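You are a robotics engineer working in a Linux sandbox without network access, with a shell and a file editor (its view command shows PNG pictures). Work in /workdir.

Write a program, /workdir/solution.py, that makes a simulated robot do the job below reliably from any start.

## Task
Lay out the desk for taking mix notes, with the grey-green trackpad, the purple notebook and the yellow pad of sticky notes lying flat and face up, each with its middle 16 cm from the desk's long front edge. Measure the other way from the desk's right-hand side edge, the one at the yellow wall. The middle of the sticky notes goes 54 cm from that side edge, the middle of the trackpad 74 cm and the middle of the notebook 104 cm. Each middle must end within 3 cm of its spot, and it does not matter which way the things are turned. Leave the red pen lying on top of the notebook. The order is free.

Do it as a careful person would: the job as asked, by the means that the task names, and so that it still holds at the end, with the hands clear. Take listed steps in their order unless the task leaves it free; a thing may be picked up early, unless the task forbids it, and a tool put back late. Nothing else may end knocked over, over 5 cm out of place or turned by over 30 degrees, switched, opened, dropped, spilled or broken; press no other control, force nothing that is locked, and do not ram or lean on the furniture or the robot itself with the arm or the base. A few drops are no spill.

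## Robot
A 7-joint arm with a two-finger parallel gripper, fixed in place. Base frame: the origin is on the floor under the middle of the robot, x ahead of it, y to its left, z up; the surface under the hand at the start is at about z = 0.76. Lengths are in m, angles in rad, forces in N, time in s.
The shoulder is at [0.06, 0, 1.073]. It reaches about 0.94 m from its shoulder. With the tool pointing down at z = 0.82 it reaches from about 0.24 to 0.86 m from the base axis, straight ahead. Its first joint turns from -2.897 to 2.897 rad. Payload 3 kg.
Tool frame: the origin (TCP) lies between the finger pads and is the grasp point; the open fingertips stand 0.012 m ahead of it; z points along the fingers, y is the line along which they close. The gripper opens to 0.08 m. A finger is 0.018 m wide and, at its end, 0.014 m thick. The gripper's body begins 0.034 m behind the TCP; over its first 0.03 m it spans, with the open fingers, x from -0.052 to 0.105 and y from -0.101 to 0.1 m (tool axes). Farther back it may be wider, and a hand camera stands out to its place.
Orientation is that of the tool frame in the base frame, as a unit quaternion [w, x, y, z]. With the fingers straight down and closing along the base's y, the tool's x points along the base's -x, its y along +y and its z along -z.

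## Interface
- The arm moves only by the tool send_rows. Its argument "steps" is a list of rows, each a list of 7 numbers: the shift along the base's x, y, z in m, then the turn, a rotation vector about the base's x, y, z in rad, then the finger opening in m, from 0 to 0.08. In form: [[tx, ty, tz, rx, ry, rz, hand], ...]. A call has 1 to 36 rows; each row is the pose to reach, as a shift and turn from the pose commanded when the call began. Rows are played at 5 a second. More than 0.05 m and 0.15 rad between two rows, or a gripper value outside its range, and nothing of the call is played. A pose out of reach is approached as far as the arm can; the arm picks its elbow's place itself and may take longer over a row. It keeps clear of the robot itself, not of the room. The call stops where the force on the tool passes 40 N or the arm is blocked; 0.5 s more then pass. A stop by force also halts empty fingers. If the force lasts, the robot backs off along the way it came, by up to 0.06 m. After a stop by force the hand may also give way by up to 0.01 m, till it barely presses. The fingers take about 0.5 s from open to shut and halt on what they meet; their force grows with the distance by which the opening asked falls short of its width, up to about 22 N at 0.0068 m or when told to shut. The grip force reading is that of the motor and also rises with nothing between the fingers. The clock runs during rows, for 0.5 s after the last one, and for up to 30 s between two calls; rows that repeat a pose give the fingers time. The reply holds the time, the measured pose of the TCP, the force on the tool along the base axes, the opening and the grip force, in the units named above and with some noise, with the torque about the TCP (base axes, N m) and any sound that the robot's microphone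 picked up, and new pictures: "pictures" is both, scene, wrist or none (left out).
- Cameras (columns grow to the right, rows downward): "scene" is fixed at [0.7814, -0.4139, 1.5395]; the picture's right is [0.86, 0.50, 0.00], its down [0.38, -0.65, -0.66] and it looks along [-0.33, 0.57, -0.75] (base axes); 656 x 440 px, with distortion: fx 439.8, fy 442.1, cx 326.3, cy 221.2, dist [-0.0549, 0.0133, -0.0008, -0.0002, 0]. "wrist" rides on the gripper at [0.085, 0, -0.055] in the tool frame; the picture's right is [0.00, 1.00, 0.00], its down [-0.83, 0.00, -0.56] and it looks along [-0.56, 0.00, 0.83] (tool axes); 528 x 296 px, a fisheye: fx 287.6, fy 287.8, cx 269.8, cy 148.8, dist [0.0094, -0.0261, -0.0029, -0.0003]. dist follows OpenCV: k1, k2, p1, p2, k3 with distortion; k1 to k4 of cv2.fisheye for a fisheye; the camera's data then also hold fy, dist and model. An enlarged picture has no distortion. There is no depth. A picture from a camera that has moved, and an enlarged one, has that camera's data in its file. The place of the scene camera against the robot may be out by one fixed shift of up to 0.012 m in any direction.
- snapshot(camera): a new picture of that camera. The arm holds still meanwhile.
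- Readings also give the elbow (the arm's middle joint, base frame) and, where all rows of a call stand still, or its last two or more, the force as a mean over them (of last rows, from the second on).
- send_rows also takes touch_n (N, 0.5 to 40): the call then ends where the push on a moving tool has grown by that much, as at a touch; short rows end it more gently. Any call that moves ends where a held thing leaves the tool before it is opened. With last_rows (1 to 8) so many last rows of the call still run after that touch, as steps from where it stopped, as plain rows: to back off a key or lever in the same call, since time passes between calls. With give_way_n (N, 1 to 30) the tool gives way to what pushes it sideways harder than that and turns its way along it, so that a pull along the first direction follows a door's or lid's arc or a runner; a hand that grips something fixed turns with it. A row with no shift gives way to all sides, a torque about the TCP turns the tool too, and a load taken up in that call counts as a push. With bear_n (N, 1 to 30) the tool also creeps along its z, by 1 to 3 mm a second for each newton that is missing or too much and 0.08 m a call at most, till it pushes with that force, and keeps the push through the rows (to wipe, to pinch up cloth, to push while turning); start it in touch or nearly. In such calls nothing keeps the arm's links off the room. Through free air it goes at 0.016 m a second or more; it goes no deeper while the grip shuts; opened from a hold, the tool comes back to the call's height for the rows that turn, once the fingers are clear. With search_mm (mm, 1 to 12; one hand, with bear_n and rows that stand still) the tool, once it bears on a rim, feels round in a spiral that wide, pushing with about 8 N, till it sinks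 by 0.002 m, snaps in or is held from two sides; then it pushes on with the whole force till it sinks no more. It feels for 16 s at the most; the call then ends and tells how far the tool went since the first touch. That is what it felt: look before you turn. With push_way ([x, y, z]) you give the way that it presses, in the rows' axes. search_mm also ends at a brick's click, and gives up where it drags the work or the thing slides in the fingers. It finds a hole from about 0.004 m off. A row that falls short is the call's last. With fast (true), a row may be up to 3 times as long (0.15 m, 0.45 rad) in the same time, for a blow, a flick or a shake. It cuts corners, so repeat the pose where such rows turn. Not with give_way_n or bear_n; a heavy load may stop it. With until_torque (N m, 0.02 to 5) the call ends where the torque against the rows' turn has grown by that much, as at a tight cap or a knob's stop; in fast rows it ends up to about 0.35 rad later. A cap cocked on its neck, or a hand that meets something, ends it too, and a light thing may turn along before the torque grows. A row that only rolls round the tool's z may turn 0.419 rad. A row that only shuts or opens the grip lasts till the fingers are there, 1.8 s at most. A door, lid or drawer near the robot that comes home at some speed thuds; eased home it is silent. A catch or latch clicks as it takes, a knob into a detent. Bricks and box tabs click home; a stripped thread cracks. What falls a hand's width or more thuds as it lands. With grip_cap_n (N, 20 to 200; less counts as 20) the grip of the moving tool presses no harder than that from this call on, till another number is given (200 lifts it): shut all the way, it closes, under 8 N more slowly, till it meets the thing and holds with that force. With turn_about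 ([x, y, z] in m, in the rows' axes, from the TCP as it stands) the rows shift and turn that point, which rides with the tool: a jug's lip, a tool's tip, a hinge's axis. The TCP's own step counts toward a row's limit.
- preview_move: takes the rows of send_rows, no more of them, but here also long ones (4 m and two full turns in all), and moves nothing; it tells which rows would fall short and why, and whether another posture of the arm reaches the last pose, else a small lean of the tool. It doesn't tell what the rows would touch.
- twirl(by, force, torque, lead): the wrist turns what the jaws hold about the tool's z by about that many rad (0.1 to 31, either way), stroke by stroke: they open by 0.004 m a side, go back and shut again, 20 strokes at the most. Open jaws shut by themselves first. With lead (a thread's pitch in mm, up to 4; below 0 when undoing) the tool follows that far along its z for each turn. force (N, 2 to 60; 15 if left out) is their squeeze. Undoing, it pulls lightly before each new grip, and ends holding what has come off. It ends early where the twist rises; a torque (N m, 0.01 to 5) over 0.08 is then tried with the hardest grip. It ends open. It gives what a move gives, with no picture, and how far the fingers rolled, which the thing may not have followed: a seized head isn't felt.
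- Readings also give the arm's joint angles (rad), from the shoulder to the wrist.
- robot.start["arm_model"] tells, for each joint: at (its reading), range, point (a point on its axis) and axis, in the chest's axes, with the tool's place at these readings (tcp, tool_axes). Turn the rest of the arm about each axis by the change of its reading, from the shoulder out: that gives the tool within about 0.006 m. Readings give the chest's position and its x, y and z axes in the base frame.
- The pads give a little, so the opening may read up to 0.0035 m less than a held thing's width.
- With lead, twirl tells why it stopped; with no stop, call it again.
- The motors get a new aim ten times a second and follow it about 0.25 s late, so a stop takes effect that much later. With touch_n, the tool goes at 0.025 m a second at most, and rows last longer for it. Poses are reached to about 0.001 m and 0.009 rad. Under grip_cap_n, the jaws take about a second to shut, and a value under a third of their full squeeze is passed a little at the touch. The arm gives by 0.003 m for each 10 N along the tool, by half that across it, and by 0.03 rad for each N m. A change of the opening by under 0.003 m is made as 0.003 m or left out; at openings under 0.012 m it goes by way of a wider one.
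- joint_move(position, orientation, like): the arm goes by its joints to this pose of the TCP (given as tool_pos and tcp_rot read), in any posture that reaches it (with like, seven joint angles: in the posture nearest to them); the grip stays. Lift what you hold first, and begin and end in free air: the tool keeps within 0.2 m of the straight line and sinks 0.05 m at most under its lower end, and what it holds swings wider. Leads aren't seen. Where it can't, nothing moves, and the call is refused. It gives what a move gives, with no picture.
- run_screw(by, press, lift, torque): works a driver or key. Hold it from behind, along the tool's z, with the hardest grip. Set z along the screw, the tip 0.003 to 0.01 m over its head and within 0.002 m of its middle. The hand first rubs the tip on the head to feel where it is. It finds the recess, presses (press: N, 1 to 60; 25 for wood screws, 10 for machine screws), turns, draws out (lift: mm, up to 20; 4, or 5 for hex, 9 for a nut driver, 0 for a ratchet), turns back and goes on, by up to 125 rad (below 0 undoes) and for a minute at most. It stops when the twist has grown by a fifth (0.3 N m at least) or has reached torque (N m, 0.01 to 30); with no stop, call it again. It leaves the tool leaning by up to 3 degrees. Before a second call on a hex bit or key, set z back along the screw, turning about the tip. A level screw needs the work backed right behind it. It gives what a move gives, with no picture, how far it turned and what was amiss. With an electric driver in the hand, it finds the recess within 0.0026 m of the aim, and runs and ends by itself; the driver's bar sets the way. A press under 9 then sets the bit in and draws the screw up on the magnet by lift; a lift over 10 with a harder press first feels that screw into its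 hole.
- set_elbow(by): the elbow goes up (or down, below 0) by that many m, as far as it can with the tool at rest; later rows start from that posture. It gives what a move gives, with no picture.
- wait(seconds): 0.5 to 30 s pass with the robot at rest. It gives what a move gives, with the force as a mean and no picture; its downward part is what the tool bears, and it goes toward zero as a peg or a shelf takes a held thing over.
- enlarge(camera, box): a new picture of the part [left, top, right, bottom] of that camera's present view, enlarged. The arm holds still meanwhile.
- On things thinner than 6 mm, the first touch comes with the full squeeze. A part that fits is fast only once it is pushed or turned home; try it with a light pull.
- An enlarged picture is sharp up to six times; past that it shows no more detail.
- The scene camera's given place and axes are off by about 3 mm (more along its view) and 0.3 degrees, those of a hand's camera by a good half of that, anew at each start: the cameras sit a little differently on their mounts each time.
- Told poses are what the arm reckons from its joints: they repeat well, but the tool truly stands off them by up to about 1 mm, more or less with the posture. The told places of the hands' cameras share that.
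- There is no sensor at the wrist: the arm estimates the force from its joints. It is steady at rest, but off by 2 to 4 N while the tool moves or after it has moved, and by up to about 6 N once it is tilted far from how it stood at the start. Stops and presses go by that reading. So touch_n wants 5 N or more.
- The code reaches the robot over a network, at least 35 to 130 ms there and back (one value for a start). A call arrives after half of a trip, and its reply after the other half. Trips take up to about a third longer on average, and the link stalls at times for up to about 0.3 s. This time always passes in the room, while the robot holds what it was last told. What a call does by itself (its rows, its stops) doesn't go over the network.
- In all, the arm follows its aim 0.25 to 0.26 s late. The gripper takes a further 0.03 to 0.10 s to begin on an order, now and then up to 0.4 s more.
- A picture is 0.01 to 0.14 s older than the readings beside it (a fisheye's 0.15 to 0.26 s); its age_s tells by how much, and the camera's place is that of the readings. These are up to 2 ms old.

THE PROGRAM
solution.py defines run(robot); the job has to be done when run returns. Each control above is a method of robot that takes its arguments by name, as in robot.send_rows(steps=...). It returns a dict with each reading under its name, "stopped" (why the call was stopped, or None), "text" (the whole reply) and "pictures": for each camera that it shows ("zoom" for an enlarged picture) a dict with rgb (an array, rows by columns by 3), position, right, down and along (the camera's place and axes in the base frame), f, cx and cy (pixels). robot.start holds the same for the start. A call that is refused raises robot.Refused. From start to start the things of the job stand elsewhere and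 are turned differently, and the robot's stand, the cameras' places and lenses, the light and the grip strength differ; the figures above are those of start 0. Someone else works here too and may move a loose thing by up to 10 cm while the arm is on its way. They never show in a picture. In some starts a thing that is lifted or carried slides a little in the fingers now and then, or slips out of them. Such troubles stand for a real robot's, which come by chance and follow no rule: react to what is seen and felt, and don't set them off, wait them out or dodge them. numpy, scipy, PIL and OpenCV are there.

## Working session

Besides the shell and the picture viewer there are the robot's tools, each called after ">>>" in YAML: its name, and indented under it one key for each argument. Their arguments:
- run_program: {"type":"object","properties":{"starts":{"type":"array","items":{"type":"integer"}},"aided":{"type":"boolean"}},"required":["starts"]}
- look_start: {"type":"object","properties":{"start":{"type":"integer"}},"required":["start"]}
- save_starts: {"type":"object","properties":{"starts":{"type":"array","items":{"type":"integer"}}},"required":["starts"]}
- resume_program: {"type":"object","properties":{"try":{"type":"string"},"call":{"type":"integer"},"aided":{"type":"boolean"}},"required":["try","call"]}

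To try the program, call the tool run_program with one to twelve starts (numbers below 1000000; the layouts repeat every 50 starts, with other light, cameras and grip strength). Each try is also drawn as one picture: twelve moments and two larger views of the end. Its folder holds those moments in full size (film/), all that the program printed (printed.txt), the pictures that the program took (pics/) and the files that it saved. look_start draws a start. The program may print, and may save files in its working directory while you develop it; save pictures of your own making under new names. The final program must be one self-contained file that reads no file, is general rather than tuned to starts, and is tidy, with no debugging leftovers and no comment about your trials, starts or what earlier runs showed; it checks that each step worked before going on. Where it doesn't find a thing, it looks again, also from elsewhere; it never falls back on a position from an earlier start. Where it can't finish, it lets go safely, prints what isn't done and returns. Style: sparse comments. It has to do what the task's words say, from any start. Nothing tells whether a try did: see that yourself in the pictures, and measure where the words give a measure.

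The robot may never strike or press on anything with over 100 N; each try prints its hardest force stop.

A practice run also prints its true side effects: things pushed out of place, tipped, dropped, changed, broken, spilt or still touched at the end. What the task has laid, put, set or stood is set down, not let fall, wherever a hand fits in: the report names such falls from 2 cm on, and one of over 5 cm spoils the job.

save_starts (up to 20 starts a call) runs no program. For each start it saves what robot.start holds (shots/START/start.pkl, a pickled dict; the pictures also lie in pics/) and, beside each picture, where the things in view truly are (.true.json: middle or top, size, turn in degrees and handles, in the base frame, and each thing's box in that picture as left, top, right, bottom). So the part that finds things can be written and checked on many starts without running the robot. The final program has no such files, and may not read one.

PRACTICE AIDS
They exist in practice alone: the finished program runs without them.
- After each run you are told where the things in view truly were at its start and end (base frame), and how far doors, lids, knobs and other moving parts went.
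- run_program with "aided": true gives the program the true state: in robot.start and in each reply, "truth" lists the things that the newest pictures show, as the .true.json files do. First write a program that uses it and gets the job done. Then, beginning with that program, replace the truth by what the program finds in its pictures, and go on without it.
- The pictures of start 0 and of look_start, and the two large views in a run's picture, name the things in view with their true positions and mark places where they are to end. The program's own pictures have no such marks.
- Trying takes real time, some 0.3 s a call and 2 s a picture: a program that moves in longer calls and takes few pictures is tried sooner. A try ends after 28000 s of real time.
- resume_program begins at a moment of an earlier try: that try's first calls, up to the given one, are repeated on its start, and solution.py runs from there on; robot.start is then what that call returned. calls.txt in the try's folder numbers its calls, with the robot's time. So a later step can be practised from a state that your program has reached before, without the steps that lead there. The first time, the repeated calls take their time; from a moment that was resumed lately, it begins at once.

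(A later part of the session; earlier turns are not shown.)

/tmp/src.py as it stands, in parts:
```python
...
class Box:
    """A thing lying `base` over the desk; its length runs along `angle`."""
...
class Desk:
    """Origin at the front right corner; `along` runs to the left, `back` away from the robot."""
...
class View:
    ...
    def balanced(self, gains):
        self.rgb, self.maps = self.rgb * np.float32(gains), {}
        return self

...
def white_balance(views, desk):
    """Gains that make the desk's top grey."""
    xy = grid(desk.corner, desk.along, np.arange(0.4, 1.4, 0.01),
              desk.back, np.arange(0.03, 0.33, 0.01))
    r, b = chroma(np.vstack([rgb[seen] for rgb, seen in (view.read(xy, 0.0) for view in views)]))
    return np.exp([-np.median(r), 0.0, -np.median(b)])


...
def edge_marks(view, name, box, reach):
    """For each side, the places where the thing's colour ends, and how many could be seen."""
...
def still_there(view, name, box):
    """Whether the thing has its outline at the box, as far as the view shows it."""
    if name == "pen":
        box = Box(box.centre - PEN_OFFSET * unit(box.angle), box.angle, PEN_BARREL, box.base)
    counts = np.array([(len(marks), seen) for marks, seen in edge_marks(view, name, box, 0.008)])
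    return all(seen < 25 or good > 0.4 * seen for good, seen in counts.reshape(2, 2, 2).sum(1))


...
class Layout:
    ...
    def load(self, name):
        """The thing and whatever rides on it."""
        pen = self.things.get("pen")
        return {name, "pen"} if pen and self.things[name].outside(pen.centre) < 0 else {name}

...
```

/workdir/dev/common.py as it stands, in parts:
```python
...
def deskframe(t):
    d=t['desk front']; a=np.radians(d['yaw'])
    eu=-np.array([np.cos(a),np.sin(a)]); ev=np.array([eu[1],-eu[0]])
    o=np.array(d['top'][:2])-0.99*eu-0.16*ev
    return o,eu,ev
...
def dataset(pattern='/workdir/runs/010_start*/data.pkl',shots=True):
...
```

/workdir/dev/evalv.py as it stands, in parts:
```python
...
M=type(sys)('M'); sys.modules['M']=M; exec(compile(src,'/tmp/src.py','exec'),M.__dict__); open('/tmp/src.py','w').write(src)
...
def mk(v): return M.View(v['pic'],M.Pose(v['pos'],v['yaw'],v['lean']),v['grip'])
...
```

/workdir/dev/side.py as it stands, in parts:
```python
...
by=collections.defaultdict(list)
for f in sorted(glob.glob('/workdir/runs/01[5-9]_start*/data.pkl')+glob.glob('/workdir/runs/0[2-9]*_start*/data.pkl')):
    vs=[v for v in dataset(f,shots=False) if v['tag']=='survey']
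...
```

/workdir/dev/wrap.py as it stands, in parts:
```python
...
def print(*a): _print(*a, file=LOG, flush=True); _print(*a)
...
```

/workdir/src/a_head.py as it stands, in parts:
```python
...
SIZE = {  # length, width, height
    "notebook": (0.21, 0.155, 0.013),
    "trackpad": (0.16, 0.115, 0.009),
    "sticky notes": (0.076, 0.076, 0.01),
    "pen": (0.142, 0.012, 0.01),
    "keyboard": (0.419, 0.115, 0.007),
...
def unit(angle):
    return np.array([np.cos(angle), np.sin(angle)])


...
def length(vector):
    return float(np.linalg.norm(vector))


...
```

>>> run_program:
  starts: [60,1,3,5,7,11]
  aided: true

```text
start 60: the program ran to its end; ended at 252 s after 139 calls; force stops 0; side effects: none; picture: runs/019_start60/film.png
truly, at the start (base frame, m): trackpad middle [0.838, 0.165, 0.765], turned -90.0 degrees; desk front top [0.57, 0.42, 0.76], turned -90.0 degrees; notebook middle [0.598, 0.712, 0.766], turned -90.0 degrees; pen middle [0.536, 0.487, 0.765], turned -15.0 degrees; sticky notes middle [0.643, -0.022, 0.765], turned -164.0 degrees
truly, at the end (base frame, m): trackpad middle [0.571, 0.174, 0.765], turned -109.0 degrees; desk front top [0.57, 0.42, 0.76], turned -90.0 degrees; notebook middle [0.569, 0.473, 0.766], turned -90.0 degrees; pen middle [0.568, 0.469, 0.778], turned 1.0 degrees; sticky notes middle [0.568, -0.027, 0.765], turned -164.0 degrees; menu click button middle [0.76, -0.029, 0.776], slid to -0.0 (shut 0.0, open 0.001); main click button middle [0.757, 0.033, 0.776], slid to -0.0 (shut 0.0, open 0.001); trackpad click plate middle [0.569, 0.174, 0.768], slid to -0.0 (shut 0.0, open 0.001); trackball ball middle [0.803, 0.005, 0.795], turned -90.0 degrees; trackball middle [0.798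, 0.002, 0.776], turned -88.0 degrees; cassette middle [0.61, -0.29, 0.766], turned -102.0 degrees; cassette middle [0.49, -0.28, 0.766], turned -83.0 degrees; backup drive middle [0.75, -0.325, 0.765], turned -82.0 degrees; treble b key middle [0.943, 0.115, 0.817], turned to -0.0 degrees (shut 0.0, open 3.0); highest c key middle [0.952, 0.094, 0.817], turned to -0.0 degrees (shut 0.0, open 3.0); treble a key middle [0.942, 0.139, 0.817], turned to -0.0 degrees (shut 0.0, open 3.0)
truly, parts that move: tape rewind key slides from 0 (shut) to 3 (open) mm: -0 at the start, -0 to -0 on the way, -0 at the end; tape play key slides from 0 (shut) to 3 (open) mm: -0 at the start, -0 to -0 on the way, -0 at the end; cassette lid turns from 0 (shut) to 100 (open) degrees: 0.3 at the start, 0.3 to 0.3 on the way, 0.3 at the end; copy button slides from 0 (shut) to 2 (open) mm: -0 at the start, -0 to -0 on the way, -0 at the end; keypad enter key slides from 0 (shut) to 1 (open) mm: -0 at the start, -0 to -0 on the way, -0 at the end; keypad tab key slides from 0 (shut) to 1 (open) mm: -0 at the start, -0 to -0 on the way, -0 at the end; keypad full-stop key slides from 0 (shut) to 1 (open) mm: -0 at the start, -0 to -0 on the way, -0 at the end; keypad three key slides from 0 (shut) to 1 (open) mm: -0 at the start, -0 to -0 on the way, -0 at the end
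The desk is laid out.

start 1: the program ran to its end; ended at 226 s after 122 calls; force stops 0; side effects: none; picture: runs/019_start1/film.png
truly, at the start (base frame, m): trackpad middle [0.788, 0.115, 0.765], turned -90.0 degrees; desk front top [0.52, 0.37, 0.76], turned -90.0 degrees; notebook middle [0.596, 0.434, 0.766], turned -90.0 degrees; pen middle [0.518, 0.021, 0.765], turned 95.0 degrees; sticky notes middle [0.597, -0.059, 0.765], turned 117.0 degrees; menu click button middle [0.71, -0.079, 0.776], slid to -0.0 (shut 0.0, open 0.001); main click button middle [0.707, -0.017, 0.776], slid to -0.0 (shut 0.0, open 0.001); trackball ball middle [0.753, -0.045, 0.795], turned -90.0 degrees; trackball middle [0.748, -0.048, 0.776], turned -88.0 degrees; cassette middle [0.44, -0.33, 0.766], turned -83.0 degrees; cassette middle [0.56, -0.34, 0.766], turned -102.0 degrees; trackpad click plate middle [0.786, 0.115, 0.768], slid to -0.0 (shut 0.0, open 0.001); backup drive middle [0.7, -0.375, 0.765], turned -82.0 degrees; keypad enter key middle [0.738, 0.213, 0.767], slid to -0.0 (shut 0.0, open 0.001); keypad tab key middle [0.756, 0.213, 0.767], slid to -0.0 (shut 0.0, open 0.001); treble b key middle [0.893, 0.065, 0.817], turned to -0.0 degrees (shut 0.0, open 3.0)
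truly, at the end (base frame, m): trackpad middle [0.524, 0.121, 0.765], turned -105.0 degrees; desk front top [0.52, 0.37, 0.76], turned -90.0 degrees; notebook middle [0.516, 0.427, 0.766], turned -90.0 degrees; pen middle [0.519, 0.427, 0.778], turned -179.0 degrees; sticky notes middle [0.52, -0.077, 0.765], turned 117.0 degrees; menu click button middle [0.71, -0.079, 0.776], slid to -0.0 (shut 0.0, open 0.001); main click button middle [0.707, -0.017, 0.776], slid to -0.0 (shut 0.0, open 0.001); trackpad click plate middle [0.522, 0.122, 0.768], slid to -0.0 (shut 0.0, open 0.001); trackball ball middle [0.753, -0.045, 0.795], turned -90.0 degrees; trackball middle [0.748, -0.048, 0.776], turned -88.0 degrees; cassette middle [0.56, -0.34, 0.766], turned -102.0 degrees; cassette middle [0.44, -0.33, 0.766], turned -83.0 degrees; backup drive middle [0.7, -0.375, 0.765], turned -82.0 degrees; treble b key middle [0.893, 0.065, 0.817], turned to -0.0 degrees (shut 0.0, open 3.0); highest c key middle [0.902, 0.044, 0.817], turned to -0.0 degrees (shut 0.0, open 3.0); treble a key middle [0.892, 0.089, 0.817], turned to -0.0 degrees (shut 0.0, open 3.0)
truly, parts that move: menu click button slides from 0 (shut) to 1 (open) mm: -0 at the start, -0 to -0 on the way, -0 at the end; main click button slides from 0 (shut) to 1 (open) mm: -0 at the start, -0 to -0 on the way, -0 at the end; trackpad click plate slides from 0 (shut) to 1 (open) mm: -0 at the start, -0 to -0 on the way, -0 at the end; keypad enter key slides from 0 (shut) to 1 (open) mm: -0 at the start, -0 to -0 on the way, -0 at the end; keypad tab key slides from 0 (shut) to 1 (open) mm: -0 at the start, -0 to -0 on the way, -0 at the end; treble b key turns from 0 (shut) to 3 (open) degrees: -0 at the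 start, -0 to -0 on the way, -0 at the end; tape rewind key slides from 0 (shut) to 3 (open) mm: -0 at the start, -0 to -0 on the way, -0 at the end; cassette lid turns from 0 (shut) to 100 (open) degrees: 0.3 at the start, 0.3 to 0.3 on the way, 0.3 at the end
The desk is laid out.

start 3: the program ran to its end; ended at 278 s after 162 calls; force stops 0; side effects: none; picture: runs/019_start3/film.png
truly, at the start (base frame, m): trackpad middle [0.788, 0.165, 0.765], turned -90.0 degrees; desk front top [0.52, 0.42, 0.76], turned -90.0 degrees; notebook middle [0.561, 0.658, 0.766], turned -90.0 degrees; pen middle [0.528, 0.386, 0.765], turned -120.0 degrees; sticky notes middle [0.61, -0.08, 0.765], turned -90.0 degrees; main click button middle [0.707, 0.033, 0.776], slid to -0.0 (shut 0.0, open 0.001); menu click button middle [0.71, -0.029, 0.776], slid to -0.0 (shut 0.0, open 0.001); trackball ball middle [0.753, 0.005, 0.795], turned -90.0 degrees; trackball middle [0.748, 0.002, 0.776], turned -88.0 degrees; keypad enter key middle [0.738, 0.262, 0.767], slid to -0.0 (shut 0.0, open 0.001); trackpad click plate middle [0.786, 0.165, 0.768], slid to -0.0 (shut 0.0, open 0.001); keypad full-stop key middle [0.738, 0.281, 0.767], slid to -0.0 (shut 0.0, open 0.001); keypad tab key middle [0.756, 0.263, 0.767], slid to -0.0 (shut 0.0, open 0.001); keypad three key middle [0.756, 0.281, 0.767], slid to -0.0 (shut 0.0, open 0.001); keypad zero key middle [0.738, 0.308, 0.767], slid to -0.0 (shut 0.0, open 0.001); keypad equals key middle [0.775, 0.263, 0.768], slid to -0.0 (shut 0.0, open 0.001)
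truly, at the end (base frame, m): trackpad middle [0.521, 0.171, 0.765], turned -111.0 degrees; desk front top [0.52, 0.42, 0.76], turned -90.0 degrees; notebook middle [0.519, 0.472, 0.766], turned -90.0 degrees; pen middle [0.523, 0.469, 0.778], turned -179.0 degrees; sticky notes middle [0.517, -0.028, 0.765], turned -90.0 degrees; menu click button middle [0.71, -0.029, 0.776], slid to -0.0 (shut 0.0, open 0.001); main click button middle [0.707, 0.033, 0.776], slid to -0.0 (shut 0.0, open 0.001); trackpad click plate middle [0.519, 0.171, 0.768], slid to -0.0 (shut 0.0, open 0.001); trackball ball middle [0.753, 0.005, 0.795], turned -90.0 degrees; trackball middle [0.748, 0.002, 0.776], turned -88.0 degrees; cassette middle [0.44, -0.28, 0.766], turned -83.0 degrees; cassette middle [0.56, -0.29, 0.766], turned -102.0 degrees; backup drive middle [0.7, -0.325, 0.765], turned -82.0 degrees; treble b key middle [0.893, 0.115, 0.817], turned to -0.0 degrees (shut 0.0, open 3.0); highest c key middle [0.902, 0.094, 0.817], turned to -0.0 degrees (shut 0.0, open 3.0); treble a key middle [0.892, 0.139, 0.817], turned to -0.0 degrees (shut 0.0, open 3.0)
truly, parts that move: main click button slides from 0 (shut) to 1 (open) mm: -0 at the start, -0 to -0 on the way, -0 at the end; menu click button slides from 0 (shut) to 1 (open) mm: -0 at the start, -0 to -0 on the way, -0 at the end; keypad enter key slides from 0 (shut) to 1 (open) mm: -0 at the start, -0 to -0 on the way, -0 at the end; trackpad click plate slides from 0 (shut) to 1 (open) mm: -0 at the start, -0 to -0 on the way, -0 at the end; keypad full-stop key slides from 0 (shut) to 1 (open) mm: -0 at the start, -0 to -0 on the way, -0 at the end; keypad tab key slides from 0 (shut) to 1 (open) mm: -0 at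 the start, -0 to -0 on the way, -0 at the end; keypad three key slides from 0 (shut) to 1 (open) mm: -0 at the start, -0 to -0 on the way, -0 at the end; keypad zero key slides from 0 (shut) to 1 (open) mm: -0 at the start, -0 to -0 on the way, -0 at the end
Pen: it was not caught.
Trackpad: the push was stopped.
The desk is laid out.

start 5: the program ran to its end; ended at 217 s after 120 calls; force stops 0; side effects: none; picture: runs/019_start5/film.png
truly, at the start (base frame, m): trackpad middle [0.788, 0.115, 0.765], turned -90.0 degrees; desk front top [0.52, 0.37, 0.76], turned -90.0 degrees; notebook middle [0.501, 0.674, 0.766], turned -90.0 degrees; pen middle [0.628, 0.152, 0.765], turned 169.0 degrees; sticky notes middle [0.6, -0.066, 0.765], turned 31.0 degrees; cassette middle [0.44, -0.33, 0.766], turned -83.0 degrees; cassette middle [0.56, -0.34, 0.766], turned -102.0 degrees; tape rewind key middle [0.408, -0.478, 0.81], slid to -0.0 (shut 0.0, open 0.003); menu click button middle [0.71, -0.079, 0.776], slid to -0.0 (shut 0.0, open 0.001); main click button middle [0.707, -0.017, 0.776], slid to -0.0 (shut 0.0, open 0.001); trackball ball middle [0.753, -0.045, 0.795], turned -90.0 degrees
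truly, at the end (base frame, m): trackpad middle [0.528, 0.117, 0.765], turned -112.0 degrees; desk front top [0.52, 0.37, 0.76], turned -90.0 degrees; notebook middle [0.521, 0.424, 0.766], turned -90.0 degrees; pen middle [0.524, 0.422, 0.777], turned -180.0 degrees; sticky notes middle [0.517, -0.078, 0.765], turned 31.0 degrees; menu click button middle [0.71, -0.079, 0.776], slid to -0.0 (shut 0.0, open 0.001); main click button middle [0.707, -0.018, 0.776], slid to -0.0 (shut 0.0, open 0.001); trackpad click plate middle [0.526, 0.118, 0.768], slid to -0.0 (shut 0.0, open 0.001); trackball ball middle [0.753, -0.045, 0.795], turned -90.0 degrees; trackball middle [0.748, -0.048, 0.776], turned -88.0 degrees; cassette middle [0.44, -0.33, 0.766], turned -83.0 degrees; cassette middle [0.56, -0.34, 0.766], turned -102.0 degrees; backup drive middle [0.7, -0.375, 0.765], turned -82.0 degrees; treble b key middle [0.893, 0.065, 0.817], turned to -0.0 degrees (shut 0.0, open 3.0); highest c key middle [0.902, 0.044, 0.817], turned to -0.0 degrees (shut 0.0, open 3.0); keypad enter key middle [0.733, 0.239, 0.767], slid to -0.0 (shut 0.0, open 0.001)
truly, parts that move: tape rewind key slides from 0 (shut) to 3 (open) mm: -0 at the start, -0 to -0 on the way, -0 at the end; menu click button slides from 0 (shut) to 1 (open) mm: -0 at the start, -0 to -0 on the way, -0 at the end; main click button slides from 0 (shut) to 1 (open) mm: -0 at the start, -0 to -0 on the way, -0 at the end; cassette lid turns from 0 (shut) to 100 (open) degrees: 0.3 at the start, 0.3 to 0.3 on the way, 0.3 at the end; copy button slides from 0 (shut) to 2 (open) mm: -0 at the start, -0 to -0 on the way, -0 at the end; treble e key turns from 0 (shut) to 3 (open) degrees: -0 at the start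, -0 to -0 on the way, -0 at the end; treble d key turns from 0 (shut) to 3 (open) degrees: -0 at the start, -0 to -0 on the way, -0 at the end; treble f key turns from 0 (shut) to 3 (open) degrees: -0 at the start, -0 to -0 on the way, -0 at the end
The desk is laid out.

start 7: the program ran to its end; ended at 301 s after 169 calls; force stops 0; side effects: none; picture: runs/019_start7/film.png
truly, at the start (base frame, m): trackpad middle [0.738, 0.065, 0.765], turned -90.0 degrees; desk front top [0.47, 0.32, 0.76], turned -90.0 degrees; notebook middle [0.548, 0.564, 0.766], turned -90.0 degrees; pen middle [0.493, 0.303, 0.765], turned 51.0 degrees; sticky notes middle [0.553, -0.131, 0.765], turned -166.0 degrees; main click button middle [0.657, -0.067, 0.776], slid to -0.0 (shut 0.0, open 0.001); keypad enter key middle [0.688, 0.162, 0.767], slid to -0.0 (shut 0.0, open 0.001); keypad full-stop key middle [0.688, 0.181, 0.767], slid to -0.0 (shut 0.0, open 0.001); keypad tab key middle [0.706, 0.163, 0.767], slid to -0.0 (shut 0.0, open 0.001); keypad zero key middle [0.688, 0.208, 0.767], slid to -0.0 (shut 0.0, open 0.001); keypad three key middle [0.706, 0.181, 0.767], slid to -0.0 (shut 0.0, open 0.001); trackpad click plate middle [0.736, 0.065, 0.768], slid to -0.0 (shut 0.0, open 0.001); keypad two key middle [0.706, 0.199, 0.767], slid to -0.0 (shut 0.0, open 0.001); keypad equals key middle [0.725, 0.163, 0.768], slid to -0.0 (shut 0.0, open 0.001); trackball ball middle [0.703, -0.095, 0.795], turned -90.0 degrees; right arrow key middle [0.687, 0.24, 0.767], slid to -0.0 (shut 0.0, open 0.001)
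truly, at the end (base frame, m): trackpad middle [0.47, 0.074, 0.765], turned -112.0 degrees; desk front top [0.47, 0.32, 0.76], turned -90.0 degrees; notebook middle [0.47, 0.38, 0.766], turned -90.0 degrees; pen middle [0.445, 0.323, 0.778], turned -2.0 degrees; menu key middle [0.687, 0.352, 0.767], slid to -0.0 (shut 0.0, open 0.001); second shift key middle [0.705, 0.338, 0.767], slid to -0.0 (shut 0.0, open 0.001); slash key middle [0.705, 0.373, 0.767], slid to -0.0 (shut 0.0, open 0.001); apostrophe key middle [0.723, 0.363, 0.768], slid to -0.0 (shut 0.0, open 0.001); second alt key middle [0.687, 0.375, 0.767], slid to -0.0 (shut 0.0, open 0.001); second control key middle [0.686, 0.327, 0.767], slid to -0.0 (shut 0.0, open 0.001); enter key middle [0.723, 0.334, 0.768], slid to -0.0 (shut 0.0, open 0.001); semicolon key middle [0.724, 0.381, 0.768], slid to -0.0 (shut 0.0, open 0.001); full-stop key middle [0.705, 0.391, 0.767], slid to -0.0 (shut 0.0, open 0.001); closing-bracket key middle [0.741, 0.349, 0.769], slid to -0.0 (shut 0.0, open 0.001); opening-bracket key middle [0.741, 0.367, 0.769], slid to -0.0 (shut 0.0, open 0.001); backslash key middle [0.741, 0.326, 0.769], slid to -0.0 (shut 0.0, open 0.001)
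truly, parts that move: main click button slides from 0 (shut) to 1 (open) mm: -0 at the start, -0 to -0 on the way, -0 at the end; keypad enter key slides from 0 (shut) to 1 (open) mm: -0 at the start, -0 to -0 on the way, -0 at the end; keypad full-stop key slides from 0 (shut) to 1 (open) mm: -0 at the start, -0 to -0 on the way, -0 at the end; keypad tab key slides from 0 (shut) to 1 (open) mm: -0 at the start, -0 to -0 on the way, -0 at the end; keypad zero key slides from 0 (shut) to 1 (open) mm: -0 at the start, -0 to -0 on the way, -0 at the end; keypad three key slides from 0 (shut) to 1 (open) mm: -0 at the start, -0 to -0 on the way, -0 at the end; trackpad click plate slides from 0 (shut) to 1 (open) mm: -0 at the start, -0 to -0 on the way, -0 at the end; keypad two key slides from 0 (shut) to 1 (open) mm: -0 at the start, -0 to -0 on the way, -0 at the end
Notebook: the fingers did not meet its top.
Trackpad: the push was stopped.
The desk is laid out.

start 11: the program ran to its end; ended at 166 s after 101 calls; force stops 0; side effects: none; picture: runs/019_start11/film.png
truly, at the start (base frame, m): trackpad middle [0.637, 0.169, 0.765], turned -89.0 degrees; desk front top [0.52, 0.37, 0.76], turned -90.0 degrees; notebook middle [0.471, 0.793, 0.766], turned -90.0 degrees; pen middle [0.433, 0.305, 0.765], turned -167.0 degrees; sticky notes middle [0.445, -0.071, 0.765], turned -54.0 degrees; menu click button middle [0.71, -0.079, 0.776], slid to -0.0 (shut 0.0, open 0.001); main click button middle [0.707, -0.017, 0.776], slid to -0.0 (shut 0.0, open 0.001); trackball ball middle [0.753, -0.045, 0.795], turned -90.0 degrees; trackball middle [0.748, -0.048, 0.776], turned -88.0 degrees; cassette middle [0.56, -0.34, 0.766],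 turned -102.0 degrees; cassette middle [0.44, -0.33, 0.766], turned -83.0 degrees; trackpad click plate middle [0.635, 0.168, 0.768], slid to -0.0 (shut 0.0, open 0.001); backup drive middle [0.7, -0.375, 0.765], turned -82.0 degrees
truly, at the end (base frame, m): trackpad middle [0.52, 0.121, 0.765], turned -90.0 degrees; desk front top [0.52, 0.37, 0.76], turned -90.0 degrees; notebook middle [0.522, 0.42, 0.766], turned -90.0 degrees; pen middle [0.522, 0.417, 0.778], turned -179.0 degrees; sticky notes middle [0.522, -0.079, 0.765], turned -54.0 degrees; menu click button middle [0.71, -0.079, 0.776], slid to -0.0 (shut 0.0, open 0.001); main click button middle [0.707, -0.017, 0.776], slid to -0.0 (shut 0.0, open 0.001); trackpad click plate middle [0.518, 0.121, 0.768], slid to -0.0 (shut 0.0, open 0.001); trackball ball middle [0.753, -0.045, 0.795], turned -90.0 degrees; trackball middle [0.748, -0.048, 0.776], turned -88.0 degrees; cassette middle [0.56, -0.34, 0.766], turned -102.0 degrees; cassette middle [0.44, -0.33, 0.766], turned -83.0 degrees; backup drive middle [0.7, -0.375, 0.765], turned -82.0 degrees; keypad enter key middle [0.738, 0.213, 0.767], slid to -0.0 (shut 0.0, open 0.001); treble b key middle [0.893, 0.065, 0.817], turned to -0.0 degrees (shut 0.0, open 3.0); highest c key middle [0.902, 0.044, 0.817], turned to -0.0 degrees (shut 0.0, open 3.0)
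truly, parts that move: menu click button slides from 0 (shut) to 1 (open) mm: -0 at the start, -0 to -0 on the way, -0 at the end; main click button slides from 0 (shut) to 1 (open) mm: -0 at the start, -0 to -0 on the way, -0 at the end; trackpad click plate slides from 0 (shut) to 1 (open) mm: -0 at the start, -0 to -0 on the way, -0 at the end; tape rewind key slides from 0 (shut) to 3 (open) mm: -0 at the start, -0 to -0 on the way, -0 at the end; cassette lid turns from 0 (shut) to 100 (open) degrees: 0.3 at the start, 0.3 to 0.3 on the way, 0.3 at the end; copy button slides from 0 (shut) to 2 (open) mm: -0 at the start, -0 to -0 on the way, -0 at the end; tape play key slides from 0 (shut) to 3 (open) mm: -0 at the start, -0 to -0 on the way, -0 at the end; tape eject key turns from 0 (shut) to 12 (open) degrees: -0 at the start, -0 to -0 on the way, -0 at the end
The desk is laid out.
```

```bash
cd /workdir && python3 dev/brief.py
```

```text
== 019_start1 dr:no ca:pe dr:st pr:tr pu:tr pu:tr pu:tr pu:tr {'no': 0.81, 'tr': 0.73, 'st': 1.2, 'pe': 1.24, 'ke': 0.84, 'ba': 1.05} kb [('1.026 0.421', '0')] [('1.054 0.422', '-2')]
      The desk is laid out.
== 019_start3 dr:no ca:pe ca:pe dr:no dr:st pr:tr pu:tr pu:tr pu:tr pu:tr pu:tr {'no': 0.85, 'tr': 0.82, 'st': 1.19, 'pe': 1.21, 'ke': 0.75, 'ba': 1.02} kb [('1.031 0.424', '1')] [('1.056 0.424', '-1')]
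      Pen: it was not caught.
      !! hover trackpad t 225.1 z 0.0019 stopped in row 6: the force on the tool changed by as much as was asked; the commanded pose now lies on the row's l
      Trackpad: the push was stopped.
      The desk is laid out.
== 019_start5 dr:no ca:pe dr:st pr:tr pu:tr pu:tr pu:tr {'no': 0.71, 'tr': 0.72, 'st': 1.2, 'pe': 1.19, 'ke': 0.76, 'ba': 1.05} kb [('1.029 0.422', '-0')] [('1.052 0.421', '-1')]
      spot notebook v4 [1.284 0.141] 89 s0.71 err [-9.  2.] -2
      The desk is laid out.
== 019_start7 dr:no ca:pe dr:no dr:no dr:st pr:tr pu:tr pu:tr pu:tr pu:tr pu:tr {'no': 0.88, 'tr': 0.7, 'st': 1.21, 'pe': 1.16, 'ke': 0.74, 'ba': 1.04} kb [('1.025 0.421', '1')] [('1.043 0.424', '-1')]
      !! hover notebook t 95.0 z 0.0198 stopped in row 5: the force on the tool changed by as much as was asked; the commanded pose now lies on the row's li
      Notebook: the fingers did not meet its top.
      !! hover trackpad t 244.4 z 0.0023 stopped in row 8: the force on the tool changed by as much as was asked; the commanded pose now lies on the row's l
      Trackpad: the push was stopped.
      The desk is laid out.
== 019_start11 dr:no ca:pe dr:no dr:st pu:tr pu:tr {'no': 0.88, 'tr': 0.56, 'st': 1.25, 'pe': 1.25, 'ke': 0.7, 'ba': 1.06} kb [('1.032 0.421', '1')] [('1.032 0.421', '1')]
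      spot notebook v5 FAILED 0.36
      desk [ 0.361 -0.62 ] [1.    0.001] err [array([0., 1.]), array([0., 0.])] synth 0.482 views 7
      The desk is laid out.
== 019_start60 ca:pe dr:no ca:pe dr:st pr:tr pu:tr pu:tr pu:tr pu:tr {'no': 0.63, 'tr': 0.73, 'st': 1.2, 'pe': 1.13, 'ke': 0.85, 'ba': 0.99} kb [('1.026 0.422', '1')] [('1.052 0.426', '-1')]
      spot notebook v4 [1.276 0.2  ] 86 s0.63 err [-2. 11.] -4
      The desk is laid out.
```

```bash
cd /workdir && sed -n 8,60p runs/019_start7/log.txt | grep -v "sticky\|keyboard\|ball" | cut -c1-300; echo; grep -A6 "carry" runs/019_start3/log.txt | cut -c1-150 | head -14; grep -B3 -A3 '!!' runs/019_start3/log.txt | cut -c1-300
```

```text
  spot notebook v6 [1.223 0.24 ] -89 s1.09 err [-6.  4.] 1
  spot trackpad v7 [0.729 0.427] -0 s0.70 err [-3. -1.] -0
  spot pen v9 [0.967 0.184] -38 s1.26 err [-1.  2.] 0
drag notebook t33 [1.223 0.24 ]-2->[1.117 0.158] g0.06 lean0.00 yaw0.85
   lower 3.9 F[-2.1, -2.3, 9.0] w0.0601
   dragged F[5.3, 5.7, 17.7] off[3.9 4.7 3.6]
   resync [ 0.1 -0.1 -7.4]
  spot notebook v11 [1.118 0.158] -89 s0.91 err [-7.  3.] 1
  spot trackpad v12 [0.728 0.428] 0 s0.71 err [-3. -1.] -0
  spot pen v13 [0.968 0.184] -38 s1.27 err [-0.  2.] 0
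carry pen t57 [0.968 0.184]-5->[1.118 0.158] g0.036 lean0.00 yaw0.90
   lower 0.1 F[0.4, -0.3, -0.4] w0.0363
   lower 0.3 F[0.6, 0.4, 0.2] w0.0085
  spot pen v16 [1.114 0.161] -89 s1.31 err [-2.  4.] -0
  spot trackpad v17 [0.728 0.427] -0 s0.73 err [-3. -2.] -0
  spot notebook v18 [1.118 0.158] -89 s0.88 err [-7.  3.] 1
drag notebook t89 [1.118 0.158]-2->[1.036 0.16 ] g0.06 lean0.00 yaw0.44
   !! hover notebook t 95.0 z 0.0198 stopped in row 5: the force on the tool changed by as much as was asked; the commanded pose now lies on the row's line, as far along as the tool got  [0.5, 1.1, -0.2] []
   lower 9.8 F[0.5, 1.1, -0.2] w0.0601
Notebook: the fingers did not meet its top.
  spot notebook v20 [1.118 0.158] -89 s0.90 err [-7.  3.] 1
  spot trackpad v21 [0.729 0.428] 0 s0.71 err [-3. -1.] -0
  spot pen v22 [1.066 0.134] 89 s1.31 err [-2.  3.] 1
drag notebook t108 [1.118 0.158]-2->[1.036 0.16 ] g0.06 lean0.00 yaw0.84
   lower 3.5 F[-0.8, -2.0, 9.9] w0.0599
   dragged F[0.4, 9.7, 16.7] off[1.9 5.9 3.6]
   resync [-0.  -0.2 -6.4]
  spot notebook v24 [1.038 0.161] -89 s0.91 err [-7.  3.] 1
   lower 3.2 F[-2.6, -0.5, 12.1] w0.0199
   dragged F[4.4, -1.8, 8.9] off[2.4 0.1 3.1]
  spot notebook v28 [1.038 0.162] -89 s0.88 err [-7.  3.] 1
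  spot trackpad v29 [0.729 0.427] -0 s0.73 err [-3. -2.] -0
pry trackpad t152 [0.644 0.339]-5->[0.671 0.324] g0.0 lean0.21 yaw1.57
   lower 2.4 F[-1.1, 0.1, 4.9] w0.0
   pushed [1.1, 0.0, -0.4] [ 0.5 -1.  -0.3]
   pushed [1.7, -3.2, -0.7] [ 0.5 -1.  -0.2]
   pushed [2.2, -2.9, -1.4] [ 0.5 -0.8 -0.1]
  spot trackpad v31 [0.74 0.39] -23 s0.72 err [-3. -2.] -1
push trackpad t192 [0.708 0.462]-3->[0.726 0.419] g0.0 lean0.35 yaw-0.00
   lower 3.9 F[-1.5, 1.6, 8.2] w0.0
   pushed [5.6, -0.7, 3.3] [1.2 0.3 1. ]
  spot trackpad v34 [0.753 0.356] -20 s0.70 err [-2. -3.] -1
push trackpad t210 [0.728 0.425]-3->[0.737 0.26 ] g0.06 lean0.20 yaw-0.34
   lower 3.3 F[-1.8, -0.8, 8.7] w0.0594
   pushed [4.0, -1.0, 2.5] [-0.1 -0.3  0.4]
  spot trackpad v36 [0.782 0.205] -20 s0.72 err [-3. -2.] -1
push trackpad t232 [0.873 0.239]-3->[0.817 0.2  ] g0.06 lean0.00 yaw1.22
   lower 2.6 F[-0.5, 0.7, 6.1] w0.0596

carry pen t46 [0.953 0.167]-5->[1.106 0.158] g0.036 lean0.00 yaw1.03
   lower 0.7 F[0.2, 1.3, 3.6] w0.0357
Pen: it was not caught.
  spot pen v12 [0.94  0.093] -32 s1.28 err [-3. -1.] 0
  spot pen v13 [0.94  0.094] -34 s1.26 err [-2. -0.] -2
  spot notebook v14 [1.107 0.159] -89 s0.91 err [-4.  2.] 1
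carry pen t64 [0.94  0.094]-5->[1.107 0.159] g0.036 lean0.00 yaw0.97
   lower 0.4 F[0.9, 0.7, 3.4] w0.0357
   lower 0.3 F[-0.8, 1.2, 3.0] w0.0088
  spot pen v17 [1.106 0.159] -89 s1.32 err [-2. -2.] -1
  spot keyboard v18 [1.028 0.423] 1 s0.97 
  spot notebook v19 [1.107 0.159] -89 s0.91 err [-4.  2.] 1
drag notebook t94 [1.107 0.159]-2->[1.036 0.16 ] g0.06 lean0.00 yaw0.87
  spot trackpad v32 [0.795 0.208] -20 s0.97 err [-1. -0.] -0
push trackpad t214 [0.887 0.241]-3->[0.822 0.195] g0.06 lean0.00 yaw1.22
   lower 2.3 F[-2.3, 0.4, 7.2] w0.0598
   !! hover trackpad t 225.1 z 0.0019 stopped in row 6: the force on the tool changed by as much as was asked; the commanded pose now lies on the row's line, as far along as the tool got  [0.0, -1.7, 1.7] []
Trackpad: the push was stopped.
  spot trackpad v34 [0.784 0.201] -20 s0.95 err [-0. -0.] -0
push trackpad t232 [0.875 0.235]-3->[0.821 0.197] g0.06 lean0.00 yaw1.22
```

```bash
cd /workdir && grep -B4 -A1 " 225.1 s" runs/019_start3/calls.txt; python3 - <<'E'
import pickle,numpy as np
D=pickle.load(open('/workdir/runs/019_start7/data.pkl','rb'))['views']
for i in (16,18,19,20): print(7,i,D[i]['tag'],D[i]['truth']['pen']['centre'],D[i]['truth']['pen']['yaw'])
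D=pickle.load(open('/workdir/runs/019_start3/data.pkl','rb'))['views']
for i in (9,10,11,12): print(3,i,D[i]['tag'],D[i]['truth']['pen']['centre'],D[i]['truth']['pen']['yaw'])
E
cat > solution.py <<'E'
import numpy as np, sys
def run(robot):
    sys.stdout=open('log.txt','w'); np.set_printoptions(precision=4,suppress=True)
    print(robot.start['tool_pos'],robot.start['wrist_force'])
    d=np.array([-0.046,-0.065,0]); d/=np.linalg.norm(d)
    n=np.array([-0.342,-0.94,0])
    for i in range(14):
        s=(n*0.004 if i<2 else d*0.003)
        r=robot.send_rows(steps=[[*map(float,s),0,0,0,0.06]],touch_n=18,pictures='wrist' if i%3==1 else None) if i%3==1 else robot.send_rows(steps=[[*map(float,s),0,0,0,0.06]],touch_n=18)
        t=[(t['centre'],t['yaw'],t.get('tilt')) for t in r.get('truth',[]) if t['name']=='trackpad']
        print(i,r['tool_pos'],r['wrist_force'],r['ft_torque'],(r['stopped'] or '')[:30],t if i%3==1 else '',flush=True)
    robot.send_rows(steps=[[0,0,0.04,0,0,0,0.06]])
E
```

```text
126 218.7 s send_rows
127 220.3 s send_rows
128 222.3 s send_rows
129 223.3 s send_rows
130 225.1 s send_rows
131 226.5 s send_rows
7 16 pen [0.469, 0.451, 0.778] 1.0
7 18 notebook [0.469, 0.451, 0.778] 1.0
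7 19 hover notebook [0.444, 0.406, 0.777] 2.0
7 20 notebook [0.442, 0.403, 0.778] -2.0
3 9 notebook [0.528, 0.386, 0.765] -120.0
3 10 pen [0.528, 0.386, 0.765] -120.0
3 11 hover pen [0.528, 0.386, 0.765] -120.0
3 12 pen [0.454, 0.373, 0.765] -123.0
```

>>> resume_program:
  try: "019_start3"
  call: 129
  aided: true

```text
start 3: the program ran to its end; ended at 236 s after 15 calls; force stops 0; side effects: none; picture: runs/020_start3/film.png
truly, at the start (base frame, m): trackpad middle [0.788, 0.165, 0.765], turned -90.0 degrees; desk front top [0.52, 0.42, 0.76], turned -90.0 degrees; notebook middle [0.561, 0.658, 0.766], turned -90.0 degrees; pen middle [0.528, 0.386, 0.765], turned -120.0 degrees; sticky notes middle [0.61, -0.08, 0.765], turned -90.0 degrees; main click button middle [0.707, 0.033, 0.776], slid to -0.0 (shut 0.0, open 0.001); menu click button middle [0.71, -0.029, 0.776], slid to -0.0 (shut 0.0, open 0.001); trackball ball middle [0.753, 0.005, 0.795], turned -90.0 degrees; trackball middle [0.748, 0.002, 0.776], turned -88.0 degrees; keypad enter key middle [0.738, 0.262, 0.767], slid to -0.0 (shut 0.0, open 0.001); trackpad click plate middle [0.786, 0.165, 0.768], slid to -0.0 (shut 0.0, open 0.001); keypad full-stop key middle [0.738, 0.281, 0.767], slid to -0.0 (shut 0.0, open 0.001); keypad tab key middle [0.756, 0.263, 0.767], slid to -0.0 (shut 0.0, open 0.001); keypad three key middle [0.756, 0.281, 0.767], slid to -0.0 (shut 0.0, open 0.001); keypad zero key middle [0.738, 0.308, 0.767], slid to -0.0 (shut 0.0, open 0.001); keypad equals key middle [0.775, 0.263, 0.768], slid to -0.0 (shut 0.0, open 0.001)
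truly, at the end (base frame, m): trackpad middle [0.553, 0.194, 0.765], turned -110.0 degrees; desk front top [0.52, 0.42, 0.76], turned -90.0 degrees; notebook middle [0.519, 0.472, 0.766], turned -90.0 degrees; pen middle [0.523, 0.469, 0.778], turned -179.0 degrees; trackpad click plate middle [0.551, 0.195, 0.768], slid to -0.0 (shut 0.0, open 0.001); keypad enter key middle [0.733, 0.291, 0.767], slid to -0.0 (shut 0.0, open 0.001); keypad full-stop key middle [0.733, 0.309, 0.767], slid to -0.0 (shut 0.0, open 0.001); keypad zero key middle [0.734, 0.336, 0.767], slid to -0.0 (shut 0.0, open 0.001); keypad tab key middle [0.751, 0.29, 0.767], slid to -0.0 (shut 0.0, open 0.001); keypad three key middle [0.752, 0.309, 0.767], slid to -0.0 (shut 0.0, open 0.001); right arrow key middle [0.735, 0.368, 0.767], slid to -0.0 (shut 0.0, open 0.001); keypad two key middle [0.752, 0.327, 0.767], slid to -0.0 (shut 0.0, open 0.001); keypad one key middle [0.752, 0.345, 0.767], slid to -0.0 (shut 0.0, open 0.001); down arrow key middle [0.735, 0.386, 0.767], slid to -0.0 (shut 0.0, open 0.001); keypad equals key middle [0.769, 0.29, 0.768], slid to -0.0 (shut 0.0, open 0.001); keypad six key middle [0.77, 0.308, 0.768], slid to -0.0 (shut 0.0, open 0.001)
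truly, parts that move: main click button slides from 0 (shut) to 1 (open) mm: -0 at the start, -0 to -0 on the way, -0 at the end; menu click button slides from 0 (shut) to 1 (open) mm: -0 at the start, -0 to -0 on the way, -0 at the end; keypad enter key slides from 0 (shut) to 1 (open) mm: -0 at the start, -0 to -0 on the way, -0 at the end; trackpad click plate slides from 0 (shut) to 1 (open) mm: -0 at the start, -0 to -0 on the way, -0 at the end; keypad full-stop key slides from 0 (shut) to 1 (open) mm: -0 at the start, -0 to -0 on the way, -0 at the end; keypad tab key slides from 0 (shut) to 1 (open) mm: -0 at the start, -0 to -0 on the way, -0 at the end; keypad three key slides from 0 (shut) to 1 (open) mm: -0 at the start, -0 to -0 on the way, -0 at the end; keypad zero key slides from 0 (shut) to 1 (open) mm: -0 at the start, -0 to -0 on the way, -0 at the end
```

```bash
cd /workdir && cat runs/020*/log.txt
```

```text
[0.6013, 0.3165, 0.7736] [0.4, 0.6, 2.3]
0 [0.5996, 0.3127, 0.7736] [-0.7, 0.6, 2.0] [-0.16, -0.07, 0.1]  
1 [0.5982, 0.3089, 0.774] [1.1, 0.2, 1.1] [-0.06, 0.12, 0.0]  [([0.567, 0.225, 0.765], -110.0, 0)]
2 [0.5963, 0.3069, 0.7747] [1.1, 2.8, 1.5] [-0.22, 0.1, 0.01]  
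3 [0.5948, 0.304, 0.7741] [0.9, 0.8, 1.3] [-0.06, 0.17, 0.01]  
4 [0.5932, 0.3026, 0.7745] [1.6, 1.4, 1.8] [0.06, 0.17, -0.12]  [([0.564, 0.218, 0.765], -110.0, 0)]
5 [0.5923, 0.2996, 0.7742] [2.2, 1.3, 0.5] [-0.15, 0.19, -0.07]  
6 [0.5899, 0.2972, 0.7743] [0.6, 1.9, 0.7] [0.03, 0.16, 0.04]  
7 [0.5883, 0.295, 0.7744] [0.0, 2.3, 0.0] [-0.09, 0.0, 0.13]  [([0.56, 0.21, 0.765], -110.0, 0)]
8 [0.5864, 0.2926, 0.7745] [1.5, 1.7, 1.4] [-0.15, 0.21, -0.03]  
9 [0.5843, 0.29, 0.7744] [1.6, 2.3, 1.8] [-0.33, 0.33, 0.13]  
10 [0.5834, 0.2877, 0.7748] [1.1, 2.9, 1.6] [-0.31, 0.14, 0.11]  [([0.557, 0.203, 0.765], -110.0, 0)]
11 [0.5816, 0.2856, 0.7748] [0.3, 5.8, 8.0] [-0.06, 0.2, -0.07]  
12 [0.5793, 0.2831, 0.774] [2.0, 1.3, 0.6] [-0.2, 0.23, 0.11]  
13 [0.5785, 0.2805, 0.7743] [1.4, 1.5, 1.1] [-0.28, 0.25, 0.17]  [([0.553, 0.195, 0.765], -110.0, 0)]
```

```bash
cd /workdir/dev && cat > still.py <<'E'
from evalv import *
import re
res=collections.defaultdict(list)
rng=np.random.default_rng(0)
for f in sorted(glob.glob('/workdir/runs/01[5-9]_start*/data.pkl')+glob.glob('/workdir/runs/0[2-9]*_start*/data.pkl')):
    vs=dataset(f,shots=False); t=vs[0]['truth']; o,eu,ev=deskframe(t); desk=M.Desk(o,ev)
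    g=M.white_balance([mk(v) for v in vs[:3]],desk)
    for v in vs:
        if v['tag']=='survey': continue
        W=mk(v).balanced(g); t=v['truth']
        for n in M.ORDER:
            if n not in t: continue
            b=M.Box(np.array(t[n]['centre'][:2]),np.radians(t[n]['yaw']+90*(n=='notebook')),M.SIZE[n],0.013*(n=='pen' and t[n]['centre'][2]>0.772))
            if n=='notebook': b.centre=b.centre-0.004*eu
            bb=M.Box(b.centre-M.PEN_OFFSET*M.unit(b.angle),b.angle,M.PEN_BARREL,b.base) if n=='pen' else b
            c=np.array([(len(m),s) for m,s in M.edge_marks(W,n,bb,0.008)]).reshape(2,2,2).sum(1)
            if c[:,1].max()<25: continue
            el=np.degrees(np.arctan2(W.eye[2]-0.76,M.length(W.eye[:2]-b.centre)))
            sh=M.replace(b,centre=b.centre+0.035*M.unit(rng.uniform(0,7)))
            res[n,v['tag'].startswith('hover')].append((el,M.still_there(W,n,b),M.still_there(W,n,sh),v['s'],v['i'],c.tolist()))
for k,r in sorted(res.items()):
    a=np.array([x[:3] for x in r],float); out=''
    for lo,hi in((0,30),(30,45),(45,60),(60,91)):
        m=(a[:,0]>=lo)&(a[:,0]<hi); out+=f' | {lo}: n{m.sum()} false{int((1-a[m,1]).sum())} missed{int(a[m,2].sum())}'
    print(k,out); print('    ',[(x[3],x[4],round(x[0]),x[5]) for x in r if not x[1]][:5])
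E
python3 still.py
```

```text
('notebook', False)  | 0: n1 false0 missed1 | 30: n88 false1 missed7 | 45: n86 false0 missed3 | 60: n150 false1 missed1
     [(18, 21, 62, [[90, 109], [25, 75]]), (59, 11, 44, [[139, 139], [11, 78]])]
('notebook', True)  | 0: n4 false0 missed0 | 30: n42 false1 missed0 | 45: n26 false0 missed1 | 60: n22 false0 missed0
     [(18, 27, 31, [[225, 233], [63, 178]])]
('pen', False)  | 0: n0 false0 missed0 | 30: n51 false0 missed12 | 45: n50 false1 missed4 | 60: n146 false0 missed25
     [(5, 9, 49, [[4, 4], [46, 128]])]
('pen', True)  | 0: n0 false0 missed0 | 30: n12 false0 missed6 | 45: n23 false0 missed2 | 60: n26 false1 missed2
     [(7, 19, 72, [[0, 2], [0, 79]])]
('sticky notes', False)  | 0: n0 false0 missed0 | 30: n38 false5 missed8 | 45: n57 false0 missed2 | 60: n82 false0 missed0
     [(2, 10, 34, [[33, 33], [9, 33]]), (2, 19, 35, [[49, 49], [8, 67]]), (8, 35, 33, [[2, 30], [29, 29]]), (20, 28, 33, [[36, 60], [9, 42]]), (20, 30, 33, [[52, 60], [0, 40]])]
('sticky notes', True)  | 0: n10 false7 missed1 | 30: n11 false0 missed0 | 45: n0 false0 missed0 | 60: n20 false0 missed0
     [(10, 7, 15, [[60, 60], [12, 46]]), (10, 8, 13, [[37, 60], [0, 45]]), (60, 7, 15, [[60, 60], [0, 50]]), (60, 14, 18, [[60, 60], [0, 120]]), (60, 7, 15, [[60, 60], [0, 45]])]
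('trackpad', False)  | 0: n0 false0 missed0 | 30: n102 false8 missed5 | 45: n136 false1 missed1 | 60: n107 false0 missed0
     [(7, 6, 32, [[0, 43], [0, 0]]), (7, 8, 49, [[29, 193], [217, 219]]), (7, 11, 34, [[0, 93], [111, 116]]), (7, 16, 34, [[0, 87], [102, 107]]), (7, 18, 34, [[0, 92], [112, 116]])]
('trackpad', True)  | 0: n36 false12 missed4 | 30: n19 false0 missed0 | 45: n0 false0 missed0 | 60: n63 false0 missed0
     [(0, 10, 12, [[0, 29], [52, 68]]), (2, 21, 24, [[9, 101], [144, 188]]), (2, 28, 24, [[99, 99], [39, 123]]), (8, 14, 10, [[21, 58], [0, 15]]), (10, 15, 12, [[0, 30], [6, 72]])]
```

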